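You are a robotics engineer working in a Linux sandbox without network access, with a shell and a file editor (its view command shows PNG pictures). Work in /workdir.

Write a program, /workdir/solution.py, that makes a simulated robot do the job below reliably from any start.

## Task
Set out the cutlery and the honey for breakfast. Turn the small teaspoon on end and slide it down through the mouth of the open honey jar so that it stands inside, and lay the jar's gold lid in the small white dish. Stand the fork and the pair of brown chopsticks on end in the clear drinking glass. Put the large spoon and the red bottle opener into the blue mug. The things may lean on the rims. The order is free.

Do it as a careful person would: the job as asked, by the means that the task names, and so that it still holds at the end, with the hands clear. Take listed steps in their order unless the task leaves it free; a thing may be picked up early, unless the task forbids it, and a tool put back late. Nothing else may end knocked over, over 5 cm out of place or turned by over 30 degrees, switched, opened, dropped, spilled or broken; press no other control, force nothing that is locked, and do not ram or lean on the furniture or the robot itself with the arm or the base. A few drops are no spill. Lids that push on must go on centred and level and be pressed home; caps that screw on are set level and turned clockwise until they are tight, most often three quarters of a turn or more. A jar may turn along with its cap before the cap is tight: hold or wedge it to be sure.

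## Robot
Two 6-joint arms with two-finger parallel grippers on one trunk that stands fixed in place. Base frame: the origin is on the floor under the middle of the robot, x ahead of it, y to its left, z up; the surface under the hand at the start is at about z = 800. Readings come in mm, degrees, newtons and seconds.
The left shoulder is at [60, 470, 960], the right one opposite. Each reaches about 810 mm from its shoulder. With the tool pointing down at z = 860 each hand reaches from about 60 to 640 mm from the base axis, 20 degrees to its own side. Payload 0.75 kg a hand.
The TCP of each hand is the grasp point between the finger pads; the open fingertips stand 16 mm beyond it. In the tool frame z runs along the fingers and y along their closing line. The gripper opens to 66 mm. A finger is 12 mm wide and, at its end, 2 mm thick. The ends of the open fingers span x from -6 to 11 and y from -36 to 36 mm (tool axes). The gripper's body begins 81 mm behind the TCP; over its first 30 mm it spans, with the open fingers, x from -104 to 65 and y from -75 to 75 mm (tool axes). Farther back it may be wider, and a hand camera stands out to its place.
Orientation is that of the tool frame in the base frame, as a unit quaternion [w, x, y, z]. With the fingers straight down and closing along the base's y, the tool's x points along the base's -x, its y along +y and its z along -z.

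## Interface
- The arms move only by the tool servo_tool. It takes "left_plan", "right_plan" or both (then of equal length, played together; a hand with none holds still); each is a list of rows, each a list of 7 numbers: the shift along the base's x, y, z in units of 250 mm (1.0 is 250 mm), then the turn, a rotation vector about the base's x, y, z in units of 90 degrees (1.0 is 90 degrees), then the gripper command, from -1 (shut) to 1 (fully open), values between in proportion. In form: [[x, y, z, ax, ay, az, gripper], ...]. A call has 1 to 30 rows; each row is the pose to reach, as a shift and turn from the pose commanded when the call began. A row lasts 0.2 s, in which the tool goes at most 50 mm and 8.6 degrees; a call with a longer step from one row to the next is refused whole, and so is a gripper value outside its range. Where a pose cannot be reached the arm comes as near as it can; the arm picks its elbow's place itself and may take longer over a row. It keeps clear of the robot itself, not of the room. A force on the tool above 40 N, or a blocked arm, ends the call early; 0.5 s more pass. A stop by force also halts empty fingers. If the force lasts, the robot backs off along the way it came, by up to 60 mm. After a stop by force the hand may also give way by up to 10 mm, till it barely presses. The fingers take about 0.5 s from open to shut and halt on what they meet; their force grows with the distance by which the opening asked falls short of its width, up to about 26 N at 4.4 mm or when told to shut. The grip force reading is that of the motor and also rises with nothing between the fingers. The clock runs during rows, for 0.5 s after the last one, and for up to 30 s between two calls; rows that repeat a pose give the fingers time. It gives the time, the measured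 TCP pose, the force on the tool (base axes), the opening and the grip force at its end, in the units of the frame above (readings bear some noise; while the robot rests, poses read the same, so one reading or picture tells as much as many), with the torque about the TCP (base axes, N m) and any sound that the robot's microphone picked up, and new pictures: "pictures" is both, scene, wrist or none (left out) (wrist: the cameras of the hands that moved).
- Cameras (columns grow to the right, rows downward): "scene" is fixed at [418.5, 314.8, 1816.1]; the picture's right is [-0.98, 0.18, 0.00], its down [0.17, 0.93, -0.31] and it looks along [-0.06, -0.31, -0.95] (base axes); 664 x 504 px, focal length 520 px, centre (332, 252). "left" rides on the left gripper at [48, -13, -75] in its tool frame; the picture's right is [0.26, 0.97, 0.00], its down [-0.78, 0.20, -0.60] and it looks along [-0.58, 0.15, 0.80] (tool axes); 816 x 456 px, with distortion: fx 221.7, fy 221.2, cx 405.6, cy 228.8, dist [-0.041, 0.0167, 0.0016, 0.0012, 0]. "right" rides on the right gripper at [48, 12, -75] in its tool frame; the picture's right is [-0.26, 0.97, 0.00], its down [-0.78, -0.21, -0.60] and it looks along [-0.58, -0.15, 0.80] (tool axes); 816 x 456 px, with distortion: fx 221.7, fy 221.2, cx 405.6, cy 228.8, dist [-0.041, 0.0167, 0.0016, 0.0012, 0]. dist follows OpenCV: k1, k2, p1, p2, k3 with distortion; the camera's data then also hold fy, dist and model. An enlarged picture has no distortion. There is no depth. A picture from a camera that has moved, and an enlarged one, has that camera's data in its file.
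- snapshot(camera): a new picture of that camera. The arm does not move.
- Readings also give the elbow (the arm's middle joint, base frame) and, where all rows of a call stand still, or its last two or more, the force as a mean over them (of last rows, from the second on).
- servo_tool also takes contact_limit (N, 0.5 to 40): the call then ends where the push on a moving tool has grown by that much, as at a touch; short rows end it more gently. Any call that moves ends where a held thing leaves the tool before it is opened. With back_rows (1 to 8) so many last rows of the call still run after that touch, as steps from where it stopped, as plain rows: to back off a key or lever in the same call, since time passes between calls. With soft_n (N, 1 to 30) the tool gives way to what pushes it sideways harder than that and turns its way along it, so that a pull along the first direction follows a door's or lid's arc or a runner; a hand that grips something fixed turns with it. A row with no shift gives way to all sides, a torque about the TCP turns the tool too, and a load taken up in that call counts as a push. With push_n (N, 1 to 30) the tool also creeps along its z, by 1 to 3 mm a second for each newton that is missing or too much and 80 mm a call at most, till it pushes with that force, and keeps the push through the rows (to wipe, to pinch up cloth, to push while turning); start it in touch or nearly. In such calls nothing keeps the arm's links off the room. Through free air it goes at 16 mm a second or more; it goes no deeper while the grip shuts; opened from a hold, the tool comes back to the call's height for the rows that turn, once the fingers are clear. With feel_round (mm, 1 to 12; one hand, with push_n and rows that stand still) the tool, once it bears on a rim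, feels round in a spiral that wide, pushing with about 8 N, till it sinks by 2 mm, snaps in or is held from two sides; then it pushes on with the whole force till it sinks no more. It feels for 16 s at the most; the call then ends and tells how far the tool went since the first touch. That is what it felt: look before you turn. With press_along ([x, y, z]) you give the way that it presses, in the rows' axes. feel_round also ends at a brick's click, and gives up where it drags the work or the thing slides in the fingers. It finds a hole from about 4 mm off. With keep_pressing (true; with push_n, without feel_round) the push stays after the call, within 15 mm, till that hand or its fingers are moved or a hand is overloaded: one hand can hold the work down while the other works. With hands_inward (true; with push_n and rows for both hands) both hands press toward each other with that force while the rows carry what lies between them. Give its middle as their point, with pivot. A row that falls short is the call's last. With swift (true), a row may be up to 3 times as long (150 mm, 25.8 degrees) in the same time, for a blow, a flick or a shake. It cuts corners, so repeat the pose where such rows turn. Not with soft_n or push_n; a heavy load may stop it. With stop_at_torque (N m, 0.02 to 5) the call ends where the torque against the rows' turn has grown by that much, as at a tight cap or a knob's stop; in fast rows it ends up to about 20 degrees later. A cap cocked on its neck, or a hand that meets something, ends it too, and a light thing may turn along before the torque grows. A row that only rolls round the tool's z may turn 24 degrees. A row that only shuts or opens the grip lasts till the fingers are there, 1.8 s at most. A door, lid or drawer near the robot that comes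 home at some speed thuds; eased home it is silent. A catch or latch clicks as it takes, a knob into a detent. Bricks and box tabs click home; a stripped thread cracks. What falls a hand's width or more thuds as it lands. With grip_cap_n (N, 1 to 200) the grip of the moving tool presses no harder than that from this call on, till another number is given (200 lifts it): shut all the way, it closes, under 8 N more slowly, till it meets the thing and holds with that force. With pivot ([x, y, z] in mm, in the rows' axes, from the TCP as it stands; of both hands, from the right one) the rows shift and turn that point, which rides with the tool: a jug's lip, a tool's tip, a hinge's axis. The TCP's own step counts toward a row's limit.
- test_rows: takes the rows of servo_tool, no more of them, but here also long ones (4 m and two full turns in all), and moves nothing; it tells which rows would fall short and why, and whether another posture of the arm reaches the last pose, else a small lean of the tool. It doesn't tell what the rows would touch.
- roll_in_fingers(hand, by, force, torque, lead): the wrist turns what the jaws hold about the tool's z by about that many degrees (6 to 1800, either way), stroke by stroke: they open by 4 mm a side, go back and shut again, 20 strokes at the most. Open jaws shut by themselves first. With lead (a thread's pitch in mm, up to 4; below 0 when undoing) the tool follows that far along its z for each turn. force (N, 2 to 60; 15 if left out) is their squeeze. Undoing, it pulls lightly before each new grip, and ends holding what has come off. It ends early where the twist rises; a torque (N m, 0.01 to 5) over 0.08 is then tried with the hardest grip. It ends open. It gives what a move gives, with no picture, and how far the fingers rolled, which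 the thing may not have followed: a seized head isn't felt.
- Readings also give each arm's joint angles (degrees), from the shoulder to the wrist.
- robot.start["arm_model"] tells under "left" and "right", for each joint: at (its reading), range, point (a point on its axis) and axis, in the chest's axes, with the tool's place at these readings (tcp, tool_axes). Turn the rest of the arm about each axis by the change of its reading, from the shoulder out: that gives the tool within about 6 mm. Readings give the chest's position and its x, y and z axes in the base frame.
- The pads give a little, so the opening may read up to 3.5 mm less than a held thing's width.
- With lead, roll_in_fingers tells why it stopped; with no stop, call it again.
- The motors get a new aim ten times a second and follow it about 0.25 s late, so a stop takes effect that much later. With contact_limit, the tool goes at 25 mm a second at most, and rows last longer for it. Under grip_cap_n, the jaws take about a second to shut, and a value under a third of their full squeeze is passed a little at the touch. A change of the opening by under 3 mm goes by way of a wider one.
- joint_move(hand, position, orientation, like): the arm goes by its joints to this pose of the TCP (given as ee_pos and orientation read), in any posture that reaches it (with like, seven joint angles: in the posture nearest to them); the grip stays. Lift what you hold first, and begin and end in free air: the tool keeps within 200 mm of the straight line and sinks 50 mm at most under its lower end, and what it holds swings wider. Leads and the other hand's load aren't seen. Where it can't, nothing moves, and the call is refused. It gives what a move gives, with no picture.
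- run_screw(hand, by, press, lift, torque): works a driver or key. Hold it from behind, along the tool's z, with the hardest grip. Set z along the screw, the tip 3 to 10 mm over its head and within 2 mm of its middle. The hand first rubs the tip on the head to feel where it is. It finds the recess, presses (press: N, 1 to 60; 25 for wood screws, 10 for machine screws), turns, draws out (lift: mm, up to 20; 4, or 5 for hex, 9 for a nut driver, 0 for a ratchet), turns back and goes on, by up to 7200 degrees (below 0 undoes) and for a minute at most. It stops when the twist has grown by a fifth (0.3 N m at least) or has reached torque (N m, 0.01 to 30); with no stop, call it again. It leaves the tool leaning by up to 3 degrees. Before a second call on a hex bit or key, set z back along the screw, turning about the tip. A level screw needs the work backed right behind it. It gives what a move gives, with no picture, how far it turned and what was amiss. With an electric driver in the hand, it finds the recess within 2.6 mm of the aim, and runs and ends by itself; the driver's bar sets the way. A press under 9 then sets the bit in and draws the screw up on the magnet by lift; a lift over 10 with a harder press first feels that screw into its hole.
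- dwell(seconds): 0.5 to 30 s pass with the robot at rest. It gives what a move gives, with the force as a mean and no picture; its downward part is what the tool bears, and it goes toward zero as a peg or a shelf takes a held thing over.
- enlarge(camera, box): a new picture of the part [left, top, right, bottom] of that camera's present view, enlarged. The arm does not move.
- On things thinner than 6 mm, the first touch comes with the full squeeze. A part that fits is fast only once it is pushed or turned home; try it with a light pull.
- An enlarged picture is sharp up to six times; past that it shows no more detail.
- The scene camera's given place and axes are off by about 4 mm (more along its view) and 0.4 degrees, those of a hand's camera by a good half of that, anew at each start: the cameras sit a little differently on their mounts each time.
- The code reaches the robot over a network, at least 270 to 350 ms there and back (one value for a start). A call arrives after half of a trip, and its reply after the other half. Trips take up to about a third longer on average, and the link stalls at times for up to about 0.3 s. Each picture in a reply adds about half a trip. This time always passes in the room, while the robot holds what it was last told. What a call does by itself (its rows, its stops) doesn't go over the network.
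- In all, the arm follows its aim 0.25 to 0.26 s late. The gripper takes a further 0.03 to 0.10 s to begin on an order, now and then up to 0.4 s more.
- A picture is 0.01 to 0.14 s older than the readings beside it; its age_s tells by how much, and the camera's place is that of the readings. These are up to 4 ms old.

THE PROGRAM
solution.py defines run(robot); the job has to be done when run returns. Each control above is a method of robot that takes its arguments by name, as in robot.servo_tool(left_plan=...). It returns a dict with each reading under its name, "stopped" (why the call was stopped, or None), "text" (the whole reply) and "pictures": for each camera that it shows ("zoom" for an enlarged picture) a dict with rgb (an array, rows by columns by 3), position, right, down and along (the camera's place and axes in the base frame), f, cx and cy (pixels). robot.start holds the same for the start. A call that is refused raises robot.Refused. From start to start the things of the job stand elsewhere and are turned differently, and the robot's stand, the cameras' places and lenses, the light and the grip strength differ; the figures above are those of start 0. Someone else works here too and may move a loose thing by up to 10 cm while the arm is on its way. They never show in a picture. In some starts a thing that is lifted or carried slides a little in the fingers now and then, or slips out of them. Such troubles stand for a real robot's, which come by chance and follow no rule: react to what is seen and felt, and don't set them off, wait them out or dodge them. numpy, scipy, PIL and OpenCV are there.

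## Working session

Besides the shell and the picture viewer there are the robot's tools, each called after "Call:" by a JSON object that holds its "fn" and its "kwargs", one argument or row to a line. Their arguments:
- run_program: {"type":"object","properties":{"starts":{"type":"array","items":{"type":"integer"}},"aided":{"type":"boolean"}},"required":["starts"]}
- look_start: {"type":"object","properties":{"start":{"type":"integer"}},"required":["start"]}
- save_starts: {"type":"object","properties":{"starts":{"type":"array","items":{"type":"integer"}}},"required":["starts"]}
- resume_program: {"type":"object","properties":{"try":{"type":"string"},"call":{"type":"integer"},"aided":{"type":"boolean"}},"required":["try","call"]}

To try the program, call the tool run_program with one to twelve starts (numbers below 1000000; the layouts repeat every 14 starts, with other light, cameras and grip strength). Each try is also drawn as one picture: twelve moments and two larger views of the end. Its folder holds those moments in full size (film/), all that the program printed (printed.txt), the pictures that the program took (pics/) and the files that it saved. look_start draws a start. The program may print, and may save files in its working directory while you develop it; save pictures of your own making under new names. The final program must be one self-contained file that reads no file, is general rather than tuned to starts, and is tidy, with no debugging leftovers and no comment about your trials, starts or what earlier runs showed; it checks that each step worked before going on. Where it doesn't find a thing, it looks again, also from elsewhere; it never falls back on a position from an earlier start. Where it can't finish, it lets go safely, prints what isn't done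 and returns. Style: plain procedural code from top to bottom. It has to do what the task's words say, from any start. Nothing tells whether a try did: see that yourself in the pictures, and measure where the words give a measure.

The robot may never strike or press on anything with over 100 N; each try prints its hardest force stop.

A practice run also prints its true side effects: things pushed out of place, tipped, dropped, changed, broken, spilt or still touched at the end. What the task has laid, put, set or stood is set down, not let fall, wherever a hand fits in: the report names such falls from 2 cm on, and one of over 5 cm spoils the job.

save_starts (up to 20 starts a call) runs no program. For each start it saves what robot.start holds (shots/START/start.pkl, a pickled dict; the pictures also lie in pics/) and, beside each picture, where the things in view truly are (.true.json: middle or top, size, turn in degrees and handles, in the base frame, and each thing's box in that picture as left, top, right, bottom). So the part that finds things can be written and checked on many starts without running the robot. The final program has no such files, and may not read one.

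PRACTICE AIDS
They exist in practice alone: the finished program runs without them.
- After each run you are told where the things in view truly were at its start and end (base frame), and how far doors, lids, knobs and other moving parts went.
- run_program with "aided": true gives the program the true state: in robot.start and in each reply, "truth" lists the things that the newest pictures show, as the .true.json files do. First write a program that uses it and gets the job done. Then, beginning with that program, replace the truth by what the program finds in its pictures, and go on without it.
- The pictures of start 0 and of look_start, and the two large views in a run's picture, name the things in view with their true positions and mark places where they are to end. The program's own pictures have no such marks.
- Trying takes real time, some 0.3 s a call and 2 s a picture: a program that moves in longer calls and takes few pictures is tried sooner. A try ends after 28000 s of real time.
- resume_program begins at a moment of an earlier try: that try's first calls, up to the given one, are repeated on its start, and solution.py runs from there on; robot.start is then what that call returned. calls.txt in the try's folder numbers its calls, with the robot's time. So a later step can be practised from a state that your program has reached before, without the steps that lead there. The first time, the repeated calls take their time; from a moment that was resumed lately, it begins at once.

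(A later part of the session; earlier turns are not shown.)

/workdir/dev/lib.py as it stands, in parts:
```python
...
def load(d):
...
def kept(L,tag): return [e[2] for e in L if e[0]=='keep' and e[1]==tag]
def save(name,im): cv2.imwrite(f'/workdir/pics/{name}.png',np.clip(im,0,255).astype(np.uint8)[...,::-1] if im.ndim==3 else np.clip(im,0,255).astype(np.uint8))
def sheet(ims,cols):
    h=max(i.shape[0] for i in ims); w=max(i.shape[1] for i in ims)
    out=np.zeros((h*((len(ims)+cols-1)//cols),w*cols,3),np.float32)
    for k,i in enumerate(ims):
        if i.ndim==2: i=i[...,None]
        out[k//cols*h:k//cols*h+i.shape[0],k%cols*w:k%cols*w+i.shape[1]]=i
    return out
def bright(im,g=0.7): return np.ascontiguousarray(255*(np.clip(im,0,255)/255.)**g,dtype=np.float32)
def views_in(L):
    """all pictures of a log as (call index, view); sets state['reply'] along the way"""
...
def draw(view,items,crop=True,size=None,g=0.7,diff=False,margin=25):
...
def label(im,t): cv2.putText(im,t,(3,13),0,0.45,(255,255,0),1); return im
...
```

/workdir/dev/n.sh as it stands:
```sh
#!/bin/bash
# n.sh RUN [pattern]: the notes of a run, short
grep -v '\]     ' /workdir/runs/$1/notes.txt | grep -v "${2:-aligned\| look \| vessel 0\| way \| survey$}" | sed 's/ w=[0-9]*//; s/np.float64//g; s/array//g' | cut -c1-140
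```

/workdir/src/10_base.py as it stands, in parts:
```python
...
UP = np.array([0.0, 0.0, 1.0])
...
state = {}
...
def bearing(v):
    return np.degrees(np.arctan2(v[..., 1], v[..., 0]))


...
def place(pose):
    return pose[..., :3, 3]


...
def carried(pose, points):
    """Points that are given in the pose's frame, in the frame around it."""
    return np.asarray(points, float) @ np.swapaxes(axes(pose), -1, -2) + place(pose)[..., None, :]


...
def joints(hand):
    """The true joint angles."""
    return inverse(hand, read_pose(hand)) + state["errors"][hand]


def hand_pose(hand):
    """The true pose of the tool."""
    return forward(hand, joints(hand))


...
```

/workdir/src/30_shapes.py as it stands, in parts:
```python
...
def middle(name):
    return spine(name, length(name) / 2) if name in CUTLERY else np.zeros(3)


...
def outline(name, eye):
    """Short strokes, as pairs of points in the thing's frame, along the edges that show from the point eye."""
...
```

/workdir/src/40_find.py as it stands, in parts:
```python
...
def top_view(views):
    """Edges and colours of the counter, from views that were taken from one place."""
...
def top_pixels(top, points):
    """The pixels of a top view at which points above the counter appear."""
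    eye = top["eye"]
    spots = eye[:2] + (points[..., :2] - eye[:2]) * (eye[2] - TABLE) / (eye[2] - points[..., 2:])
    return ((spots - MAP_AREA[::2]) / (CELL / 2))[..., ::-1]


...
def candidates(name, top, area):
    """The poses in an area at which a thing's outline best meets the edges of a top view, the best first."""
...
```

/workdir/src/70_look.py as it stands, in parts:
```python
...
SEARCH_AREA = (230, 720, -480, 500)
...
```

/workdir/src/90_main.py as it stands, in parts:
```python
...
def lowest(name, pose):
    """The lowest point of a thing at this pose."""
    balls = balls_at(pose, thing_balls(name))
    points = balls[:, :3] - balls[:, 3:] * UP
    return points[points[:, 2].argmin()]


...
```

Call:
{"fn": "run_program", "kwargs": {
  "starts": [0,5,9,12],
  "aided": true
}}

```text
start 0: the program ran to its end; ended at 1424 s after 581 calls; force stops 0; side effects: none; picture: runs/011_start0/film.png
truly, at the start (base frame, mm): teaspoon middle [496.0, -40.0, 807.0], turned 115.0 degrees; honey jar top [593.0, -22.0, 804.0], turned 171.0 degrees; fork middle [430.0, 220.0, 811.0], turned -90.0 degrees; tumbler top [517.0, 105.0, 812.0], turned -27.0 degrees; chopsticks middle [386.0, 163.0, 804.0], turned 95.0 degrees; bottle opener middle [317.0, -101.0, 812.0], turned 92.0 degrees; spoon middle [401.0, -208.0, 809.0], turned 93.0 degrees; lid middle [360.0, 350.0, 807.0], turned -90.0 degrees; dip dish middle [501.0, 299.0, 815.0], turned 94.0 degrees; mug middle [543.0, -184.0, 847.0], turned -94.0 degrees; tumbler middle [517.0, 105.0, 846.0], turned -27.0 degrees; honey jar middle [593.0, -22.0, 848.0], turned 171.0 degrees
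truly, at the end (base frame, mm): teaspoon middle [561.0, 13.0, 807.0], turned -112.0 degrees; fork middle [548.0, 105.0, 890.0], turned -178.0 degrees; tumbler top [517.0, 105.0, 812.0], turned -27.0 degrees; chopsticks middle [386.0, 163.0, 804.0], turned 95.0 degrees; bottle opener middle [546.0, -170.0, 869.0], turned 131.0 degrees; mug top [544.0, -166.0, 807.0], turned -94.0 degrees; spoon middle [485.0, -220.0, 809.0], turned 123.0 degrees; lid middle [500.0, 299.0, 817.0], turned -85.0 degrees; dip dish middle [500.0, 299.0, 815.0], turned 94.0 degrees
truly, parts that move: kitchen scale tare button slides from 0 (shut) to 2 (open) mm: -0 at the start, -0 to -0 on the way, -0 at the end; front dust tab turns from 0 (shut) to 150 (open) degrees: -0 at the start, -0 to -0 on the way, -0 at the end; carton flap turns from 0 (shut) to 170 (open) degrees: 0 at the start, 0 to 0 on the way, 0 at the end; top drawer slides from 0 (shut) to 595 (open) mm: 0 at the start, 0 to 0 on the way, 0 at the end
Not done: teaspoon into the jar.
Not done: chopsticks into the glass.

start 5: the program ran to its end; ended at 853 s after 381 calls; force stops 1, the hardest at 40 N; side effects: none; picture: runs/011_start5/film.png
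truly, at the start (base frame, mm): teaspoon middle [398.0, -81.0, 807.0], turned -11.0 degrees; honey jar top [645.0, -62.0, 804.0], turned -145.0 degrees; fork middle [411.0, 145.0, 811.0], turned 88.0 degrees; tumbler top [515.0, 54.0, 812.0], turned -81.0 degrees; chopsticks middle [344.0, 96.0, 804.0], turned -85.0 degrees; bottle opener middle [348.0, -205.0, 812.0], turned 136.0 degrees; mug top [530.0, -170.0, 807.0], turned 0.0 degrees; spoon middle [552.0, -304.0, 809.0], turned 42.0 degrees; lid middle [360.0, 300.0, 807.0], turned -90.0 degrees; dip dish middle [493.0, 212.0, 815.0], turned -100.0 degrees; tumbler middle [515.0, 54.0, 846.0], turned -81.0 degrees; mug middle [548.0, -170.0, 847.0], turned 0.0 degrees
truly, at the end (base frame, mm): teaspoon middle [651.0, -51.0, 871.0], turned -112.0 degrees; honey jar top [645.0, -62.0, 804.0], turned -145.0 degrees; fork middle [543.0, 67.0, 890.0], turned -154.0 degrees; tumbler top [515.0, 54.0, 812.0], turned -81.0 degrees; chopsticks middle [558.0, 57.0, 903.0], turned -171.0 degrees; bottle opener middle [537.0, -165.0, 872.0], turned -169.0 degrees; mug top [530.0, -170.0, 807.0], turned 0.0 degrees; spoon middle [554.0, -187.0, 883.0], turned -11.0 degrees; lid middle [493.0, 211.0, 818.0], turned -90.0 degrees; dip dish middle [493.0, 212.0, 815.0], turned -100.0 degrees
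truly, parts that move: kitchen scale tare button slides from 0 (shut) to 2 (open) mm: -0 at the start, -0 to -0 on the way, -0 at the end; carton flap turns from 0 (shut) to 170 (open) degrees: 0 at the start, 0 to 0 on the way, 0 at the end; front dust tab turns from 0 (shut) to 150 (open) degrees: -0 at the start, -0 to -0 on the way, -0 at the end
Done: everything is in its place.

start 9: the program ran to its end; ended at 1232 s after 484 calls; force stops 0; side effects: none; picture: runs/011_start9/film.png
truly, at the start (base frame, mm): teaspoon middle [423.0, -106.0, 807.0], turned -167.0 degrees; honey jar top [603.0, -101.0, 804.0], turned 89.0 degrees; fork middle [393.0, 138.0, 811.0], turned -88.0 degrees; tumbler top [470.0, 30.0, 812.0], turned -90.0 degrees; chopsticks middle [300.0, 48.0, 804.0], turned 84.0 degrees; bottle opener middle [282.0, -153.0, 812.0], turned 69.0 degrees; mug top [586.0, -237.0, 807.0], turned -123.0 degrees; spoon middle [423.0, -329.0, 809.0], turned -75.0 degrees; lid middle [310.0, 250.0, 807.0], turned -90.0 degrees; dip dish middle [443.0, 301.0, 815.0], turned 93.0 degrees; tumbler middle [470.0, 30.0, 846.0], turned -90.0 degrees; honey jar middle [603.0, -101.0, 848.0], turned 89.0 degrees; mug middle [576.0, -252.0, 847.0], turned -123.0 degrees
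truly, at the end (base frame, mm): teaspoon middle [591.0, -153.0, 807.0], turned 142.0 degrees; honey jar top [603.0, -101.0, 804.0], turned 89.0 degrees; fork middle [500.0, 20.0, 890.0], turned 164.0 degrees; tumbler top [470.0, 30.0, 812.0], turned -90.0 degrees; chopsticks middle [489.0, -8.0, 905.0], turned 117.0 degrees; bottle opener middle [592.0, -243.0, 867.0], turned 134.0 degrees; mug top [586.0, -237.0, 807.0], turned -123.0 degrees; spoon middle [592.0, -253.0, 895.0], turned -9.0 degrees; lid middle [442.0, 300.0, 818.0], turned 42.0 degrees; dip dish middle [443.0, 301.0, 815.0], turned 93.0 degrees; mug middle [576.0, -252.0, 847.0], turned -123.0 degrees
truly, parts that move: kitchen scale tare button slides from 0 (shut) to 2 (open) mm: -0 at the start, -0 to -0 on the way, -0 at the end; kettle switch turns from 0 (shut) to 14 (open) degrees: 0 at the start, 0 to 0 on the way, 0 at the end; carton flap turns from 0 (shut) to 170 (open) degrees: 0 at the start, 0 to 0 on the way, 0 at the end; front dust tab turns from 0 (shut) to 150 (open) degrees: -0 at the start, -0 to -0 on the way, -0 at the end
Not done: teaspoon into the jar.

start 12: the program ran to its end; ended at 1174 s after 511 calls; force stops 0; side effects: none; picture: runs/011_start12/film.png
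truly, at the start (base frame, mm): teaspoon middle [380.0, -100.0, 807.0], turned -90.0 degrees; honey jar top [623.0, -80.0, 804.0], turned -143.0 degrees; fork middle [338.0, 169.0, 811.0], turned 0.0 degrees; tumbler top [467.0, 43.0, 812.0], turned -95.0 degrees; chopsticks middle [290.0, 17.0, 804.0], turned -109.0 degrees; bottle opener middle [283.0, -205.0, 812.0], turned -125.0 degrees; mug top [572.0, -303.0, 807.0], turned 81.0 degrees; spoon middle [360.0, -318.0, 809.0], turned 0.0 degrees; lid middle [310.0, 250.0, 807.0], turned -90.0 degrees; dip dish middle [431.0, 299.0, 815.0], turned 150.0 degrees; tumbler middle [467.0, 43.0, 846.0], turned -95.0 degrees; mug middle [575.0, -285.0, 847.0], turned 81.0 degrees; honey jar middle [623.0, -80.0, 848.0], turned -143.0 degrees
truly, at the end (base frame, mm): teaspoon middle [631.0, -69.0, 871.0], turned -128.0 degrees; honey jar top [623.0, -80.0, 804.0], turned -143.0 degrees; fork middle [497.0, 46.0, 888.0], turned 7.0 degrees; tumbler top [467.0, 43.0, 812.0], turned -95.0 degrees; chopsticks middle [451.0, 6.0, 908.0], turned -98.0 degrees; bottle opener middle [563.0, -300.0, 871.0], turned -80.0 degrees; mug top [572.0, -303.0, 807.0], turned 81.0 degrees; spoon middle [591.0, -281.0, 880.0], turned 37.0 degrees; lid middle [431.0, 300.0, 818.0], turned -77.0 degrees; dip dish middle [431.0, 299.0, 815.0], turned 150.0 degrees; mug middle [575.0, -285.0, 847.0], turned 81.0 degrees
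truly, parts that move: kitchen scale tare button slides from 0 (shut) to 2 (open) mm: -0 at the start, -0 to -0 on the way, -0 at the end; kettle switch turns from 0 (shut) to 14 (open) degrees: 0 at the start, 0 to 0 on the way, 0 at the end; carton flap turns from 0 (shut) to 170 (open) degrees: 0 at the start, 0 to 0 on the way, 0 at the end; front dust tab turns from 0 (shut) to 150 (open) degrees: -0 at the start, -0 to -0 on the way, -0 at the end
Done: everything is in its place.
```

```bash
cd /workdir; dev/n.sh 011_start0 'aligned\| look \| vessel 0\| way \| survey$\|in hand\| foot \|calibrated' | cut -c1-175
```

```text
[38 t=79]  first chop[316.6 -15.5   0.3]
[38 t=79]  lid {'tilt': 0, 'roll': 0, 'bank': 0, 'end': 0, 'x': 0, 'hand': 'left'} cost 0.3
[52 t=135]  shut 58.9 59.0 [ 0.8 -2.2 -0. ]
[54 t=137]  lifted 0.52 58.9
[55 t=142]  PRACTICE DROP lid 42 [361.3 317.3 852.1]
[62 t=155]  survey chop[316.  -15.    0.3]
[71 t=185]  fallen lid [0.41]
[71 t=185]  examined lid 0.41 0.02578371330491791 [ 0.   0.  57.3] err[-3.  -1.6  0. ]
[71 t=185]  lid {'tilt': 0, 'roll': 0, 'bank': 0, 'end': 0, 'x': 0, 'hand': 'left'} cost 0.3
[82 t=208]  shut 58.2 59.0 [-0.5 -0.5  1.1]
[84 t=210]  lifted 0.50 58.2
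[98 t=232]  in vessel lid 0.36 err[-2.2 -2.  -1.5]
[103 t=243]  survey chop[316.  -15.    0.3]
[103 t=243]  teaspoon no plan {'end': 1, 'x': (95.04444444444442), 'tilt': 6, 'roll': 0, 'bank': -10, 'cost': (2.053432814354879), 'hand': '
[117 t=279]  shut 19.4 9.2 [-3.6 -0.6 -1.6]
[123 t=289]  survey chop[315.9 -15.    0.3]
[130 t=314]  fallen teaspoon [0.44, 0.31]
[130 t=314]  examined teaspoon 0.44 -0.4884368561922656 [ 1.4  7.7 56.8] err[-5.2 -2.   1.1]
[130 t=314]  teaspoon no plan {'end': 1, 'x': (95.04444444444442), 'tilt': 6, 'roll': 0, 'bank': -10, 'cost': (1.7663793945855857), 'hand': 
[140 t=336]  survey chop[316.1 -15.    0.3]
[147 t=361]  fallen teaspoon [0.43, 0.34]
[147 t=361]  examined teaspoon 0.43 -0.49305890004904995 [ 0.7  1.8 57.3] err[-5.  -2.5  0.3]
[147 t=361]  teaspoon no plan {'end': 1, 'x': (71.08888888888889), 'tilt': 18, 'roll': 0, 'bank': -10, 'cost': (2.1384020223361055), 'hand':
[155 t=380]  shut 4.7 6.1 [-0.9  1.   1. ]
[157 t=382]  lifted 0.57 4.7
[167 t=403]  survey chop[316.2 -15.    0.3]
[174 t=428]  fallen teaspoon [0.47, 0.33]
[174 t=428]  examined teaspoon 0.47 -0.4989244323295452 [ 1.2 -0.5 57.3] err[-4.5 -1.8  0.9]
[174 t=428]  teaspoon {'end': 1, 'x': 27, 'tilt': 14, 'roll': 0, 'bank': 0, 'hand': 'right'} cost 0.6
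[185 t=452]  shut 7.7 9.0 [0.9 0.7 1.2]
[187 t=454]  lifted 0.00 7.7
[188 t=458]  PRACTICE DROP teaspoon 29 [403.6  -6.7 865.8]
[195 t=472]  survey chop[316.1 -15.    0.3]
[202 t=495]  fallen teaspoon [0.41, 0.31]
[202 t=495]  examined teaspoon 0.41 0.07848828704084099 [ 1.1 21.  53.3] err[-4.8 -2.6  1. ]
[202 t=495]  teaspoon no plan {'end': 1, 'x': (95.04444444444442), 'tilt': -6, 'roll': 0, 'bank': 0, 'cost': (0.5309283134374021), 'hand': '
[210 t=516]  shut 3.9 9.2 [0.8 0.4 1. ]
[212 t=518]  lifted 0.23 3.9
[222 t=542]  survey chop[316.  -15.    0.3]
[222 t=542]  bottle opener {'end': 1, 'x': 30, 'tilt': 14, 'roll': 0, 'bank': 0, 'hand': 'right'} cost 0.5
[233 t=571]  shut 21.7 23.6 [0.  0.2 0.9]
[235 t=574]  lifted 0.54 21.7
[236 t=581]  PRACTICE DROP bottle opener 83 [ 428.  -127.7  932.1]
[243 t=595]  survey chop[316.1 -15.    0.3]
[250 t=621]  fallen bottle opener [0.44]
[250 t=621]  examined bottle opener 0.44 2.2483147041290295 [-2.2 -9.2 56.5] err[-4.4 -3.8 -1.2]
[250 t=621]  bottle opener {'end': 1, 'x': 30, 'tilt': -3, 'roll': 180, 'bank': 0, 'hand': 'right'} cost 1.3
[262 t=647]  shut 21.7 23.6 [-0.3 -0.9  0.2]
[264 t=649]  lifted 0.58 21.7
[265 t=656]  PRACTICE DROP bottle opener 76 [ 433.2 -119.4  911.5]
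[272 t=668]  survey chop[316.1 -15.    0.3]
[279 t=692]  fallen bottle opener [0.49]
[279 t=692]  examined bottle opener 0.49 2.590350185816419 [-2.5  8.7 56.6] err[-5.7 -3.9 -0.1]
[279 t=692]  bottle opener {'end': 1, 'x': 30, 'tilt': -12, 'roll': 180, 'bank': -10, 'hand': 'right'} cost 4.8
[290 t=718]  shut 21.7 23.6 [ 0.1 -1.4 -0.6]
[292 t=720]  lifted 0.48 21.7
[312 t=754]  in vessel bottle opener 0.27 err[-4.1 -3.7  0.2]
[317 t=768]  survey chop[315.9 -15.    0.3]
[317 t=768]  large spoon {'end': -1, 'x': 114, 'tilt': 22, 'roll': 180, 'bank': 0, 'hand': 'right'} cost 3.1
[331 t=807]  shut 4.9 6.8 [0.9 1.4 1.5]
[333 t=809]  lifted 0.68 4.9
[334 t=817]  PRACTICE DROP large spoon 83 [ 415.2 -236.7  934. ]
[341 t=829]  survey chop[316.2 -15.    0.3]
[348 t=854]  fallen large spoon [0.3, 0.41]
[348 t=854]  examined large spoon 0.41 23.922237554234812 [ -2.9  -7.3 -56.8] err[-4.8 -2.8  0.2]
[348 t=854]  large spoon {'end': -1, 'x': 114, 'tilt': 22, 'roll': 180, 'bank': 0, 'hand': 'right'} cost 4.8
[359 t=887]  shut 4.8 6.8 [-0.1 -1.  -0.3]
[361 t=889]  lifted 0.66 4.8
[362 t=894]  PRACTICE DROP large spoon 27 [ 366.7 -201.4  890.9]
[369 t=907]  survey chop[316.1 -15.    0.3] larg[-8.4 -5.4 -1. ]
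[376 t=935]  fallen large spoon [0.22, 0.39]
[376 t=935]  examined large spoon 0.39 26.307786418214164 [ -3.9  -7.9 -56.6] err[-5.2 -3.8  1. ]
[376 t=935]  large spoon {'end': -1, 'x': 114, 'tilt': -3, 'roll': 180, 'bank': 0, 'hand': 'right'} cost 7.8
[387 t=966]  shut 5.0 6.8 [ 1.2 -0.3  0.8]
[389 t=969]  lifted 0.55 5.0
[408 t=1003]  in vessel large spoon 0.15 err[65.8 23.4 82.4]
[413 t=1016]  survey chop[316.1 -15.    0.3]
[413 t=1016]  fork {'end': 1, 'x': 84, 'tilt': 14, 'roll': 0, 'bank': 0, 'hand': 'left'} cost 0.4
[424 t=1042]  shut 7.2 6.9 [-0.2  0.1  0.5]
[426 t=1044]  lifted 0.71 7.2
[427 t=1051]  PRACTICE DROP fork 73 [420.8 198.1 916.1]
[434 t=1064]  survey chop[316.1 -15.    0.3] fork[ -6.   -6.8 -16. ]
[441 t=1088]  fallen fork [0.37, 0.27]
[441 t=1088]  examined fork 0.37 33.15126618269426 [-9.7 -0.2 56.5] err[-4.7 -2.   0.5]
[441 t=1088]  fork {'end': 1, 'x': 84, 'tilt': 14, 'roll': 0, 'bank': 0, 'hand': 'left'} cost 0.2
[454 t=1115]  shut 7.0 6.9 [ 1.2 -0.5  0.3]
[456 t=1117]  lifted 0.61 7.0
[476 t=1151]  in vessel fork 0.21 err[-4.8 -0.2 -0.1]
[481 t=1166]  survey chop[316.  -15.    0.3]
[481 t=1166]  chopsticks no plan None False
[484 t=1166]  survey chop[316.1 -15.    0.3]
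[484 t=1166]  chopsticks no plan None False
[487 t=1166]  survey chop[316.  -15.    0.3]
[487 t=1166]  chopsticks no plan None False
[490 t=1166]  survey chop[316.2 -15.1   0.3]
[490 t=1166]  chopsticks no plan None False
[493 t=1166]  survey chop[316.  -15.    0.3]
[493 t=1166]  chopsticks no plan None False
[496 t=1166]  survey chop[316.1 -15.    0.3]
[505 t=1220]  fallen teaspoon [0.4, 0.37]
[505 t=1220]  examined teaspoon 0.40 0.21821380985375072 [-0.1 13.7 55.6] err[-3.6 -2.  -0.1]
[505 t=1220]  teaspoon {'end': 1, 'x': 27, 'tilt': 14, 'roll': 0, 'bank': 0, 'hand': 'left'} cost 0.9
[516 t=1243]  shut 7.2 9.0 [ 0.5 -0.2 -0.3]
[518 t=1245]  lifted 0.00 7.2
[519 t=1253]  PRACTICE DROP teaspoon 90 [505.   15.9 955.6]
[526 t=1265]  survey chop[316.2 -15.    0.3]
[533 t=1296]  fallen teaspoon [0.49, 0.42]
[533 t=1296]  examined teaspoon 0.49 0.5694312134693291 [-0.   1.1 57.3] err[-4.6 -3.   0.5]
[533 t=1296]  teaspoon no plan None False
[536 t=1296]  survey chop[315.9 -15.    0.3]
[543 t=1329]  fallen teaspoon [0.49, 0.42]
[543 t=1329]  examined teaspoon 0.49 0.7229289802641006 [-0.2  1.1 57.3] err[-4.7 -3.2  0.5]
[543 t=1329]  teaspoon no plan None False
[546 t=1329]  survey chop[316.2 -15.1   0.3]
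[553 t=1361]  fallen teaspoon [0.5, 0.42]
[553 t=1361]  examined teaspoon 0.50 0.4576422337029271 [-0.1  1.2 57.3] err[-4.6 -3.2  0.3]
[553 t=1361]  teaspoon no plan None False
[556 t=1361]  survey chop[316.1 -15.    0.3]
[563 t=1393]  fallen teaspoon [0.49, 0.42]
[563 t=1393]  examined teaspoon 0.49 0.22484781299226597 [-0.   1.6 57.3] err[-4.6 -3.1  0.2]
[563 t=1393]  teaspoon no plan None False
[566 t=1393]  survey chop[316.1 -15.    0.3]
[566 t=1393]  chopsticks no plan None False
[569 t=1393]  survey chop[316.  -15.    0.3]
[569 t=1393]  chopsticks no plan None False
[572 t=1393]  survey chop[316.1 -15.    0.3]
[572 t=1393]  chopsticks no plan None False
[575 t=1393]  survey chop[316.1 -15.    0.3]
[575 t=1393]  chopsticks no plan None False
[578 t=1393]  survey chop[316.  -15.    0.3]
[578 t=1393]  chopsticks no plan None False
[581 t=1393]  survey chop[316.1 -15.    0.3]
[581 t=1393]  spent joint 2/4s enlar 205/426s servo 320/1300s snaps 54/112s cpu 334 MB 477
```

```bash
cd /workdir && cat > dev/m.sh <<'E'
#!/bin/bash
# m.sh RUN: the notes of a run, very short
grep -v '\]     ' /workdir/runs/$1/notes.txt | grep -v 'aligned\| look \| vessel 0\| way \| survey$\|in hand\| foot \|calibrated\| fallen \| first$\|lifted 0.[2-9]' | sed "s/ t=[0-9]* w=[0-9]*//; s/np.float64//g; s/array//g; s/[{}'(),:]//g; s/\(\.[0-9][0-9]\)[0-9]*/\1/g; s/  */ /g; s/PRACTICE //; s/ cost/ c/g; s/ tilt/ t/; s/ roll/ r/; s/ bank/ b/; s/ hand / /; s/ end / e/; s/ shut \([0-9.]* [0-9.]*\).*/ shut \1/" | cut -c1-110 | awk '{k=$0; sub(/^\[[0-9]*\]/,"",k); if(k!=p) print; p=k}'
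E
chmod +x dev/m.sh; for r in 011_start5 011_start9 011_start12; do echo == $r; dev/m.sh $r; done
```

```text
== 011_start5
[38] lid t 0 r 0 b 0 e0 x 0 left c 0.3
[49] shut 58.4 59.0
[65] in vessel lid 0.37 err[ 4.4 0.5 -1. ]
[70] teaspoon e1 x 27 t 22 r 180 b 0 right c 1.1
[81] shut 7.6 9.0
[84] DROP teaspoon 31 [386.7 -89.6 901. ]
[98] examined teaspoon 0.41 -0.47 [ 0.4 -3.7 57.2] err[5.1 0. 0. ]
[98] teaspoon e1 x 27 t 22 r 180 b 0 right c 1.0
[109] shut 7.7 9.0
[114] stopped servo_tool stopped in row 4 right the force on the tool passed its limit at 40 N the readings ar
[132] examined teaspoon 0.40 -0.43 [ 0.6 -2.4 57.2] err[4. 0.9 0.3]
[132] teaspoon e1 x 27 t 22 r 180 b 0 right c 0.9
[143] shut 7.6 9.0
[163] in vessel teaspoon 0.20 err[ 3.8 -4.6 -1.5]
[168] bottle opener e1 x 30 t 14 r 0 b 0 right c 0.4
[179] shut 22.0 23.6
[199] in vessel bottle opener 0.29 err[ 5.9 0.7 -2.2]
[204] large spoon e-1 x 114 t -3 r 180 b 0 right c 4.5
[215] shut 3.6 6.8
[241] in vessel large spoon 0.21 err[2.4 1.5 0.9]
[246] fork e1 x 84 t 6 r 180 b 0 left c 0.5
[257] shut 7.3 6.9
[260] DROP fork 72 [407.2 67.5 952.1]
[274] examined fork 0.50 0.68 [-0.5 -0. 57.3] err[ 4.4 1. -0.2]
[274] fork e1 x 84 t 14 r 0 b 0 right c 0.8
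[285] shut 7.0 6.9
[309] in vessel fork 0.18 err[ 4.2 0.6 -0.5]
[314] chopsticks e1 x 112 t 14 r 0 b 0 left c 2.3
[325] shut 11.3 12.8
[328] DROP chopsticks 29 [356.3 93.3 879. ]
[342] examined chopsticks 0.55 6.60 [-2.2 -0.5 57.3] err[ 4.5 -0.4 3.5]
[342] chopsticks e1 x 112 t 14 r 0 b 0 left c 2.3
[353] shut 11.3 12.8
[376] in vessel chopsticks 0.23 err[ 4.7 -5.4 8.7]
[381] strays []
[381] spent joint 2/5s enlar 116/210s servo 212/842s snaps 51/101s cpu 175 MB 486
== 011_start9
[38] lid t 0 r 0 b 0 e0 x 0 left c 0.3
[52] shut 58.2 59.0
[55] DROP lid 48 [317.6 243.8 841.1]
[69] examined lid 0.41 0.01 [ 0. 0. 57.3] err[-0.3 -0. 0. ]
[69] lid t 0 r 0 b 0 e0 x 0 left c 0.2
[80] shut 58.0 59.0
[83] DROP lid 108 [420.5 272.3 861.4]
[97] examined lid 0.39 4.76 [-4.3 -1.1 57.1] err[-0.7 -0.4 0.7]
[97] lid t 0 r 0 b 0 e0 x 0 left c 0.3
[110] shut 58.4 59.0
[126] in vessel lid 0.41 err[ 1. -0.1 -1.6]
[131] teaspoon e1 x 27 t -3 r 180 b 0 right c 3.1
[143] shut 8.0 9.0
[146] DROP teaspoon 89 [ 502.8 -120.2 954.7]
[160] examined teaspoon 0.47 -0.15 [ 0.1 17. 54.7] err[-2.1 -1.8 -0.4]
[160] teaspoon no plan None False
[170] examined teaspoon 0.49 0.58 [-0.3 17.8 54.5] err[-2.3 -1.7 -0.1]
[170] teaspoon no plan None False
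[180] examined teaspoon 0.48 0.40 [-0.2 18.4 54.3] err[-2.2 -1.9 -0.2]
[180] teaspoon no plan None False
[190] examined teaspoon 0.48 0.25 [-0.1 18.5 54.2] err[-2.2 -1.7 -0.3]
[190] teaspoon no plan None False
[193] bottle opener e1 x 20 t 6 r 0 b 0 right c 1.1
[204] shut 20.6 22.2
[206] lifted 0.00 20.6
[207] DROP bottle opener 73 [ 458.6 -172.4 904.2]
[221] examined bottle opener 0.40 1.74 [ -2.4 -14.9 55.3] err[-1.8 -0.9 2.8]
[221] bottle opener e1 x 30 t -3 r 180 b 0 right c 1.6
[234] shut 21.6 23.6
[254] in vessel bottle opener 0.25 err[-2.5 -1.2 1.6]
[259] large spoon e-1 x 114 t 14 r 180 b 0 right c 3.6
[270] shut 5.1 6.8
[273] DROP large spoon 33 [ 422.9 -329. 886.1]
[289] examined large spoon 0.44 0.39 [-0.1 16.9 54.8] err[-2.6 -1.4 -0.2]
[289] large spoon e-1 x 114 t 14 r 180 b 0 right c 3.4
[300] shut 4.8 6.8
[320] in vessel large spoon 0.17 err[ 9.1 3.3 -0.2]
[325] fork e1 x 84 t 14 r 0 b 0 left c 0.4
[336] shut 7.0 6.9
[359] in vessel fork 0.22 err[-1.6 -0.8 -0.1]
[364] chopsticks e1 x 112 t 14 r 180 b 0 left c 2.0
[376] shut 11.1 12.8
[379] DROP chopsticks 93 [ 386.5 32.6 1001.2]
[393] examined chopsticks 0.52 2.92 [-0.8 1.4 57.3] err[-1.9 -0.8 1.6]
[393] chopsticks e1 x 92 t 22 r 180 b 0 left c 2.8
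[405] shut 11.3 13.2
[429] in vessel chopsticks 0.21 err[-1.3 -0.8 0.8]
[441] examined teaspoon 0.43 -0.16 [ 0.1 18. 54.4] err[-2. -1.7 -0.4]
[441] teaspoon no plan None False
[451] examined teaspoon 0.43 0.33 [-0.1 19.2 54. ] err[-2.7 -1.6 -0.2]
[451] teaspoon no plan None False
[461] examined teaspoon 0.44 -0.02 [ 0. 19.2 54. ] err[-2.3 -1.5 -0.4]
[461] teaspoon no plan None False
[471] examined teaspoon 0.41 -0.12 [ 0.1 14.3 55.5] err[-2.1 -1.9 -0.3]
[471] teaspoon no plan None False
[481] examined teaspoon 0.43 -0.13 [ 0.1 18.3 54.3] err[-2.6 -1.6 -0.4]
[481] teaspoon no plan None False
[484] spent joint 2/6s enlar 173/384s servo 259/1136s snaps 50/105s cpu 263 MB 476
== 011_start12
[39] first lid[13. -0.4 0. ] mug[11.7 -2.5 0. ] dish[12.7 -0.8 0. ] bott[12.8 1. -0.5] jar[11. -0.9 0. ] glas[
[39] lid t 0 r 0 b 0 e0 x 0 left c 0.2
[50] shut 58.7 59.0
[53] DROP lid 102 [375.7 271.1 861.2]
[60] survey lid[12.4 -0.9 0. ] mug[11.2 -2. 0. ] dish[12.8 -0.7 0. ] bott[12.7 0.8 -0.5] jar[10.7 -1.1 0. ] gl
[69] examined lid 0.30 0.01 [ 0. 0. 57.3] err[12.5 -0.6 0. ]
[69] lid t 0 r 0 b 0 e0 x 0 left c 0.2
[80] shut 57.8 59.0
[97] in vessel lid 0.40 err[12.9 -0.7 -0.9]
[102] survey mug[11.2 -1.9 0. ] bott[12.7 0.7 -0.5] jar[10.6 -1.2 0. ] glas[13.7 0.2 0. ] chop[11.3 -0.6 0.3] 
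[102] teaspoon e1 x 27 t 14 r 180 b 0 right c 0.8
[116] survey mug[11.2 -2. 0. ] bott[12.7 0.7 -0.5] jar[10.7 -1.2 0. ] glas[13.7 0.2 0. ] chop[11.3 -0.6 0.3] l
[116] teaspoon e1 x 27 t 14 r 180 b 0 right c 0.7
[130] shut 7.5 9.0
[133] DROP teaspoon 26 [ 426.8 -158.8 869.1]
[140] survey mug[11.2 -2. 0. ] bott[12.7 0.8 -0.5] jar[10.7 -1.2 0. ] glas[13.7 0.2 0. ] chop[11.4 -0.6 0.3] l
[147] examined teaspoon 0.37 -0.45 [ 0.2 15.3 55.2] err[11.9 -1.2 -0.4]
[147] teaspoon e1 x 27 t 14 r 180 b 0 right c 0.7
[159] shut 7.2 9.0
[181] in vessel teaspoon 0.20 err[ 9.1 -1.1 0.4]
[186] survey mug[11.2 -2. 0. ] bott[12.7 0.7 -0.5] glas[13.7 0.2 0. ] chop[11.3 -0.6 0.3] larg[10.4 -1.3 0. ] 
[186] bottle opener e1 x 30 t 14 r 180 b 0 right c 0.6
[197] shut 22.0 23.6
[200] DROP bottle opener 86 [ 473.2 -244.7 930.2]
[207] survey mug[11.2 -2. 0. ] bott[10.7 -3.5 -4.5] glas[13.7 0.2 0. ] chop[11.4 -0.6 0.3] larg[10.1 -1.6 0. ]
[215] examined bottle opener 0.40 1.92 [ 3.2 14.2 55.4] err[12. -1.4 1. ]
[215] bottle opener e1 x 20 t 14 r 180 b 0 right c 1.2
[226] shut 21.4 22.2
[229] DROP bottle opener 60 [ 468.5 -219.1 913.8]
[236] survey mug[11.2 -2. 0. ] bott[12.1 0.8 -0.5] glas[13.7 0.2 0. ] chop[11.3 -0.6 0.3] larg[10.4 -0.7 0. ] 
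[243] examined bottle opener 0.42 4.25 [-2.9 -9.1 56.5] err[11.8 -0.7 0.1]
[243] bottle opener e1 x 30 t 14 r 0 b 0 right c 0.7
[258] shut 21.9 23.6
[279] in vessel bottle opener 0.30 err[11.2 -0.8 -1.8]
[284] survey mug[11.2 -2. 0. ] glas[13.7 0.2 0. ] chop[11.4 -0.6 0.3] larg[10.2 -1.6 0. ] fork[12.6 -0.5 0. ]
[284] large spoon e-1 x 114 t 6 r 180 b 0 right c 4.9
[295] shut 4.9 6.8
[338] in vessel large spoon 0.21 err[11.2 -4.1 0.6]
[343] survey glas[13.7 0.2 0. ] chop[11.3 -0.6 0.3] fork[12.6 -0.5 0. ]
[343] fork e1 x 84 t 14 r 0 b 0 left c 0.4
[356] shut 7.1 6.9
[359] DROP fork 69 [397.3 137.2 918.7]
[366] survey glas[13.6 0.2 0. ] chop[11.4 -0.6 0.3] fork[12.3 -1. 0. ]
[373] examined fork 0.51 -0.34 [-0.2 -0.2 57.3] err[12.3 -0.9 -0.7]
[373] fork e-1 x 110 t 14 r 0 b 0 left c 1.7
[384] shut 6.0 5.4
[407] in vessel fork 0.23 err[10.3 -1.2 1.8]
[412] survey glas[12.3 0.4 0. ] chop[11.4 -0.6 0.3]
[412] chopsticks e1 x 112 t 14 r 180 b 0 left c 1.8
[425] shut 11.5 12.8
[428] DROP chopsticks 106 [ 446.3 56.1 1011. ]
[435] survey glas[12.2 0.3 0. ] chop[ 9.6 3.7 -16.7]
[442] examined chopsticks 0.35 1.11 [ 7.6 9.2 56. ] err[11.4 -0.5 -0.4]
[442] chopsticks e1 x 112 t 14 r 180 b 0 left c 1.9
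[455] shut 11.2 12.8
[458] DROP chopsticks 101 [472.4 112. 991.7]
[465] survey glas[11.9 0.5 0. ] chop[12.7 -0.3 -0.7]
[472] examined chopsticks 0.47 1.11 [-0.8 -0.5 57.3] err[12.4 -0.2 -1.3]
[472] chopsticks e-1 x 112 t 14 r 0 b 0 left c 3.1
[485] shut 11.1 12.8
[506] in vessel chopsticks 0.19 err[14.5 -3.1 -0.5]
[511] strays []
[511] spent joint 2/4s enlar 155/318s servo 293/1290s snaps 61/132s cpu 222 MB 480
```

```bash
cd /workdir && sed -n '/^\[38 /p' runs/011_start0/notes.txt | cut -c1-170; awk -F'[][ ]' '$2>=387 && $2<=409' runs/011_start0/notes.txt | grep -v "down\|again" | cut -c1-150
```

```text
[38 t=79 w=134]  calibrated [110, 151, 179, 105, 129, 97, 190, 163, 222, 154, 185, 216] [ 0.9 -0.2  0.5 -1.5 -0.4  0.3] [ 1.   0.1  0.2 -3.8  1.3  2.7]
[38 t=79 w=138]      lid [(0.58, 0.57)]
[38 t=79 w=139]      mug [(0.57, 0.48)]
[38 t=79 w=140]      dish [(0.58, 0.41)]
[38 t=79 w=142]      bottle opener [(0.54, 0.44)]
[38 t=79 w=142]      jar [(0.33, 0.26)]
[38 t=79 w=144]      glass [(0.28, 0.22), (0.17, 0.21)]
[38 t=79 w=148]      chopsticks [(0.44, 0.33), (0.36, 0.32), (0.36, 0.32)]
[38 t=79 w=150]      large spoon [(0.61, 0.5)]
[38 t=79 w=155]      fork [(0.5, 0.31), (0.18, 0.28), (0.27, 0.27)]
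[38 t=79 w=157]      teaspoon [(0.63, 0.46)]
[38 t=79 w=157]  survey
[38 t=79 w=159]  first chop[316.6 -15.5   0.3]
[38 t=79 w=160]  lid {'tilt': 0, 'roll': 0, 'bank': 0, 'end': 0, 'x': 0, 'hand': 'left'} cost 0.3
[387 t=966 w=1421]  shut 5.0 6.8 [ 1.2 -0.3  0.8]
[389 t=969 w=1428]  lifted 0.55 5.0
[394 t=979 w=1458]  in hand 0.28 0.28 5.0 [ 1.4 -0.5  1.4] [-0.2 -1.2  0.5] err[-5.  -5.3 -2.1]
[394 t=979 w=1458]  vessel 0.46 [ 0.5 -1.2  0. ] err[-6.  -4.6  0. ]
[394 t=979 w=1459]  way az -13 cost 5.3 room 13
[400 t=988 w=1484]  in hand 0.27 0.27 5.0 [-2.  -0.5  0.1] [-0.9  0.   0.2] err[-4.9 -5.8  0.4]
[400 t=988 w=1484]  foot [-16.8 -10.4  79.9]
[400 t=988 w=1484]  vessel 0.44 [ 0.1 -1.   0. ] err[-6.4 -4.4  0. ]
[408 t=1003 w=1523]  in vessel large spoon 0.15 err[65.8 23.4 82.4]
```

```bash
cd /workdir && awk -F'[][ ]' '$2>=109 && $2<=122' runs/011_start5/notes.txt | grep -v "again" | cut -c1-150; echo; awk -F'[][ ]' '$2>=295 && $2<=338' runs/011_start12/notes.txt | grep -v "again" | cut -c1-130; cat > dev/t44.py <<'E'
exec(open('/workdir/dev/lib.py').read())
L=load('011_start0'); state['errors']=kept(L,'errors')[-1]; V=views_in(L)
tiles=[v for n,v in V if v['camera']=='scene'][:8]
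top=top_view(tiles); im=bright(top['colours'])
for k,(p,r) in enumerate(candidates('chopsticks',top,SEARCH_AREA)[:8]):
    print(k,carried(p,[middle('chopsticks')])[0],bearing(p[:3,0]),round(r,3))
    for u in top_pixels(top,carried(p,outline('chopsticks',1e5*UP).mean(1))): cv2.circle(im,u.astype(int).tolist(),1,(0,255,0),-1)
ims=[cv2.resize(im[::-1,::-1],None,fx=0.8,fy=0.8)]
save('a',ims[0])
ims=[label(cv2.resize(bright(v['rgb']),(400,280)),str(n)) for n,v in V if 398<=n<=408]
save('b',sheet(ims,3))
E
OMP_NUM_THREADS=1 python3 dev/t44.py
```

```text
[109 t=260 w=391]  shut 7.7 9.0 [-0.3 -0.9 -0.4]
[111 t=262 w=396]  lifted 0.43 7.7
[114 t=273 w=418]  stopped servo_tool stopped in row 4 (right hand): the force on the tool passed its limit at 40 N (the readings are from after the
[116 t=287 w=437]      down 17.34316328751993 [-0.8 -0.  16.2] 5.8
[117 t=289 w=440]      down 8.0 [-0.2  0.   8.5] 4.6
[118 t=290 w=442]      down 2.0 [ 0.7 -0.3  2.1] 6.2

[295 t=699 w=1081]  shut 4.9 6.8 [-0.2 -0.7 -0.8]
[297 t=701 w=1089]  lifted 0.37 4.8
[302 t=712 w=1121]  in hand 0.20 0.28 4.8 [2.2 0.9 1.1] [  2.1   1.  -12.4] err[14.2 -5.3 -3.6]
[302 t=712 w=1121]  vessel 0.42 [ 0.3 -0.5  0. ] err[11.7 -3.   0. ]
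[306 t=717 w=1134]  in hand 0.21 0.22 4.8 [-0.7  1.1  1.4] [0.9 0.7 1.1] err[12.9 -2.7 -3.9]
[306 t=717 w=1135]  vessel 0.41 [ 0.4 -0.6  0. ] err[11.8 -3.   0. ]
[306 t=717 w=1135]  way az 51 cost 2.6 room 12
[311 t=725 w=1149]  in hand 0.13 0.22 4.8 [-3.8 -0.5 -4.3] [ 0.1 18.1 -3.6] err[18.6 -6.1  0.5]
[311 t=725 w=1149]  foot [  5.6 -34.5  91.1]
[316 t=732 w=1163]  in hand 0.21 0.21 1.6 [-1.3  0.4  1. ] [2.1 1.5 1.8] err[18.6 -4.  -0.5]
[316 t=732 w=1163]  vessel 0.39 [ 0.6 -0.2  0. ] err[12.  -2.6  0. ]
[321 t=739 w=1178]  in hand 0.18 0.22 1.6 [ 3.5  1.3 -0.5] [-1.2 -1.5  2. ] err[16.8 -1.4 -2.1]
[321 t=739 w=1179]  vessel 0.42 [ 0.4 -0.4  0. ] err[11.8 -2.9  0. ]
[321 t=739 w=1179]  way az 74 cost 7.6 room 4
[330 t=753 w=1201]  in hand 0.18 0.21 1.7 [-0.5  2.8  0.1] [ 0.9 -0.4  1.6] err[13.2  1.1 -0.4]
[330 t=753 w=1201]  foot [14.8 -3.8 75.5]
[330 t=753 w=1201]  vessel 0.41 [ 0.3 -0.3  0. ] err[11.7 -2.7  0. ]
[331 t=758 w=1208]      down 22 [-1.5 -0.5 21.5] 3.9
[332 t=760 w=1210]      down 10 [0.4 0.9 8.1] 2.8
[333 t=762 w=1212]      down 0 [-0.3 -0.1  1.5] 4.6
[338 t=767 w=1224]  in vessel large spoon 0.21 err[11.2 -4.1  0.6]
0 [704. 146. 804.] 0.0 0.332
1 [556. 306. 804.] 90.0 0.32
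2 [556. 316. 804.] 90.0 0.316
3 [698. 160. 804.] 180.0 0.297
4 [380. 160. 804.] 96.00000000000001 0.296
5 [676. 146. 804.] 0.0 0.289
6 [708. 278. 804.] 90.0 0.287
7 [680.  94. 804.] 0.0 0.286
```

View /workdir/pics/a.png

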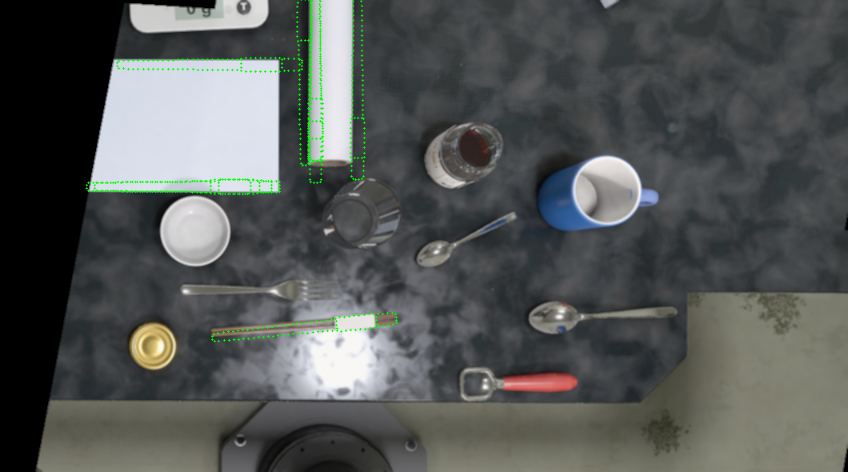

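View /workdir/pics/b.png

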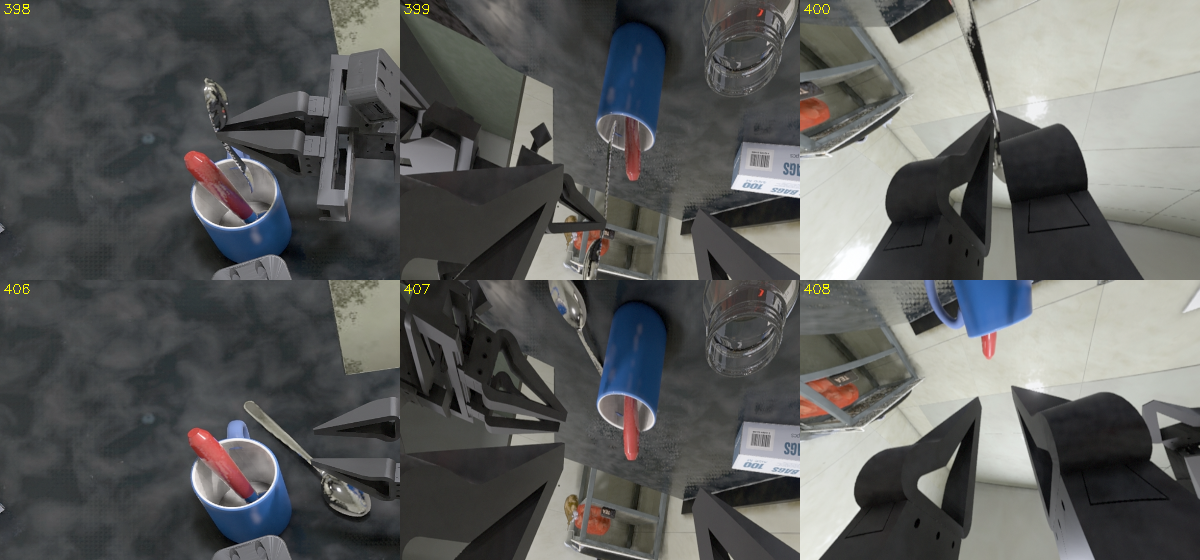

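```bash
cd /workdir && cat > dev/t45.py <<'E'
exec(open('/workdir/dev/lib.py').read())
L=load('011_start12'); state['errors']=kept(L,'errors')[-1]
K=[k for k in kept(L,'in hand') if k[0]=='large spoon']
ims=[]
for name,views,tool,old,pose,things,truth in K[:4]:
    state['things']=things
    print([ (t['centre'],t['yaw'],t['tilt']) for t in truth if t['name']=='spoon'], lowest(name,pose)-place(things['mug']), lowest(name,tool@old)-place(things['mug']))
    for v in views: ims.append(draw(v,[(name,pose,(0,255,0))],size=(400,250),margin=60))
save('a',sheet(ims,3))
L=load('011_start5'); state['errors']=kept(L,'errors')[-1]
n=0
for e in L[1:]:
    if e[0]=='keep': continue
    n+=1
    if 110<=n<=115 and e[0]=='servo_tool':
        state['reply']=e[2]; print(n,len(e[1]['right_plan']),place(hand_pose('right')),joints('right'),e[2]['right_wrist_force'],e[2]['stopped'],e[2]['right_opening'],e[2]['t'])
        if n==114: print(np.array(e[1]['right_plan'])[:,:6]*[250,250,250,90,90,90])
print({k:place(p) for k,p in kept(L,'fallen')[0][3].items()})
E
OMP_NUM_THREADS=1 python3 dev/t45.py
```

```text
[([598.0, -290.0, 1019.0], 66.0, 77)] [ 36.4 -13.  122.1] [ 19.4   2.7 121.6]
[([597.0, -290.0, 1022.0], 11.0, 82)] [ 17.    3.4 122.5] [ 19.3   1.6 121.8]
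[([589.0, -299.0, 978.0], 37.0, 97)] [  5.6 -34.5  91.1] [21.6 -1.2 76.5]
[([587.0, -298.0, 1025.0], 34.0, 97)] [ -2.  -30.3 138.2] [  2.4 -31.4 135.5]
110 6 [329.4 -48.6 848.9] [ 66.   39.3  74.5 -23.   72.7 -70.5] [-2.1, -2.9, -9.6] None 7.7 261.8
112 30 [ 647.8  -64.8 1051.8] [ 26.2  47.9  37.1  45.5  47.  -53.2] [-3.3, -1.6, 3.6] None 7.7 271.6
113 3 [ 648.1  -63.9 1039.1] [ 26.1  49.8  35.2  44.6  48.9 -51.8] [-31.8, -13.8, -6.3] None 7.7 273.1
114 4 [ 648.2  -61.6 1038.4] [ 26.4  49.7  35.8  44.9  47.9 -52.3] [-13.8, -6.2, -5.4] stopped in row 4 (right hand): the force on the tool passed its limit at 40 N (the readings are from after the stop); the commanded pose is now the measured one 7.7 275.0
[[-1.5 -1.  14.2  0.6 -1.3 -0.2]
 [-4.1  0.2 27.4  1.4 -2.8 -0.2]
 [-4.1  0.2 27.4  1.4 -2.8 -0.2]
 [-4.1  0.2 27.4  1.4 -2.8 -0.2]]
115 28 [ 417.  -126.1  851.7] [ 52.1  40.2  72.  -21.1  76.8 -61.8] [-8.8, -11.6, 2.8] None 7.7 285.1
{'lid': array([497.5, 211.5, 810. ]), 'mug': array([ 534. , -170.2,  800. ]), 'dish': array([497.2, 212. , 800. ]), 'bottle opener': array([ 402. , -256.6,  800. ]), 'jar': array([648.6, -61.7, 800. ]), 'glass': array([521.2,  54.5, 800. ]), 'chopsticks': array([337.5, 210.8, 800. ]), 'large spoon': array([ 485.7, -367.9,  800. ]), 'fork': array([411.8,  48.1, 800. ]), 'teaspoon': array([312.2, -36.1, 800. ])}
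```

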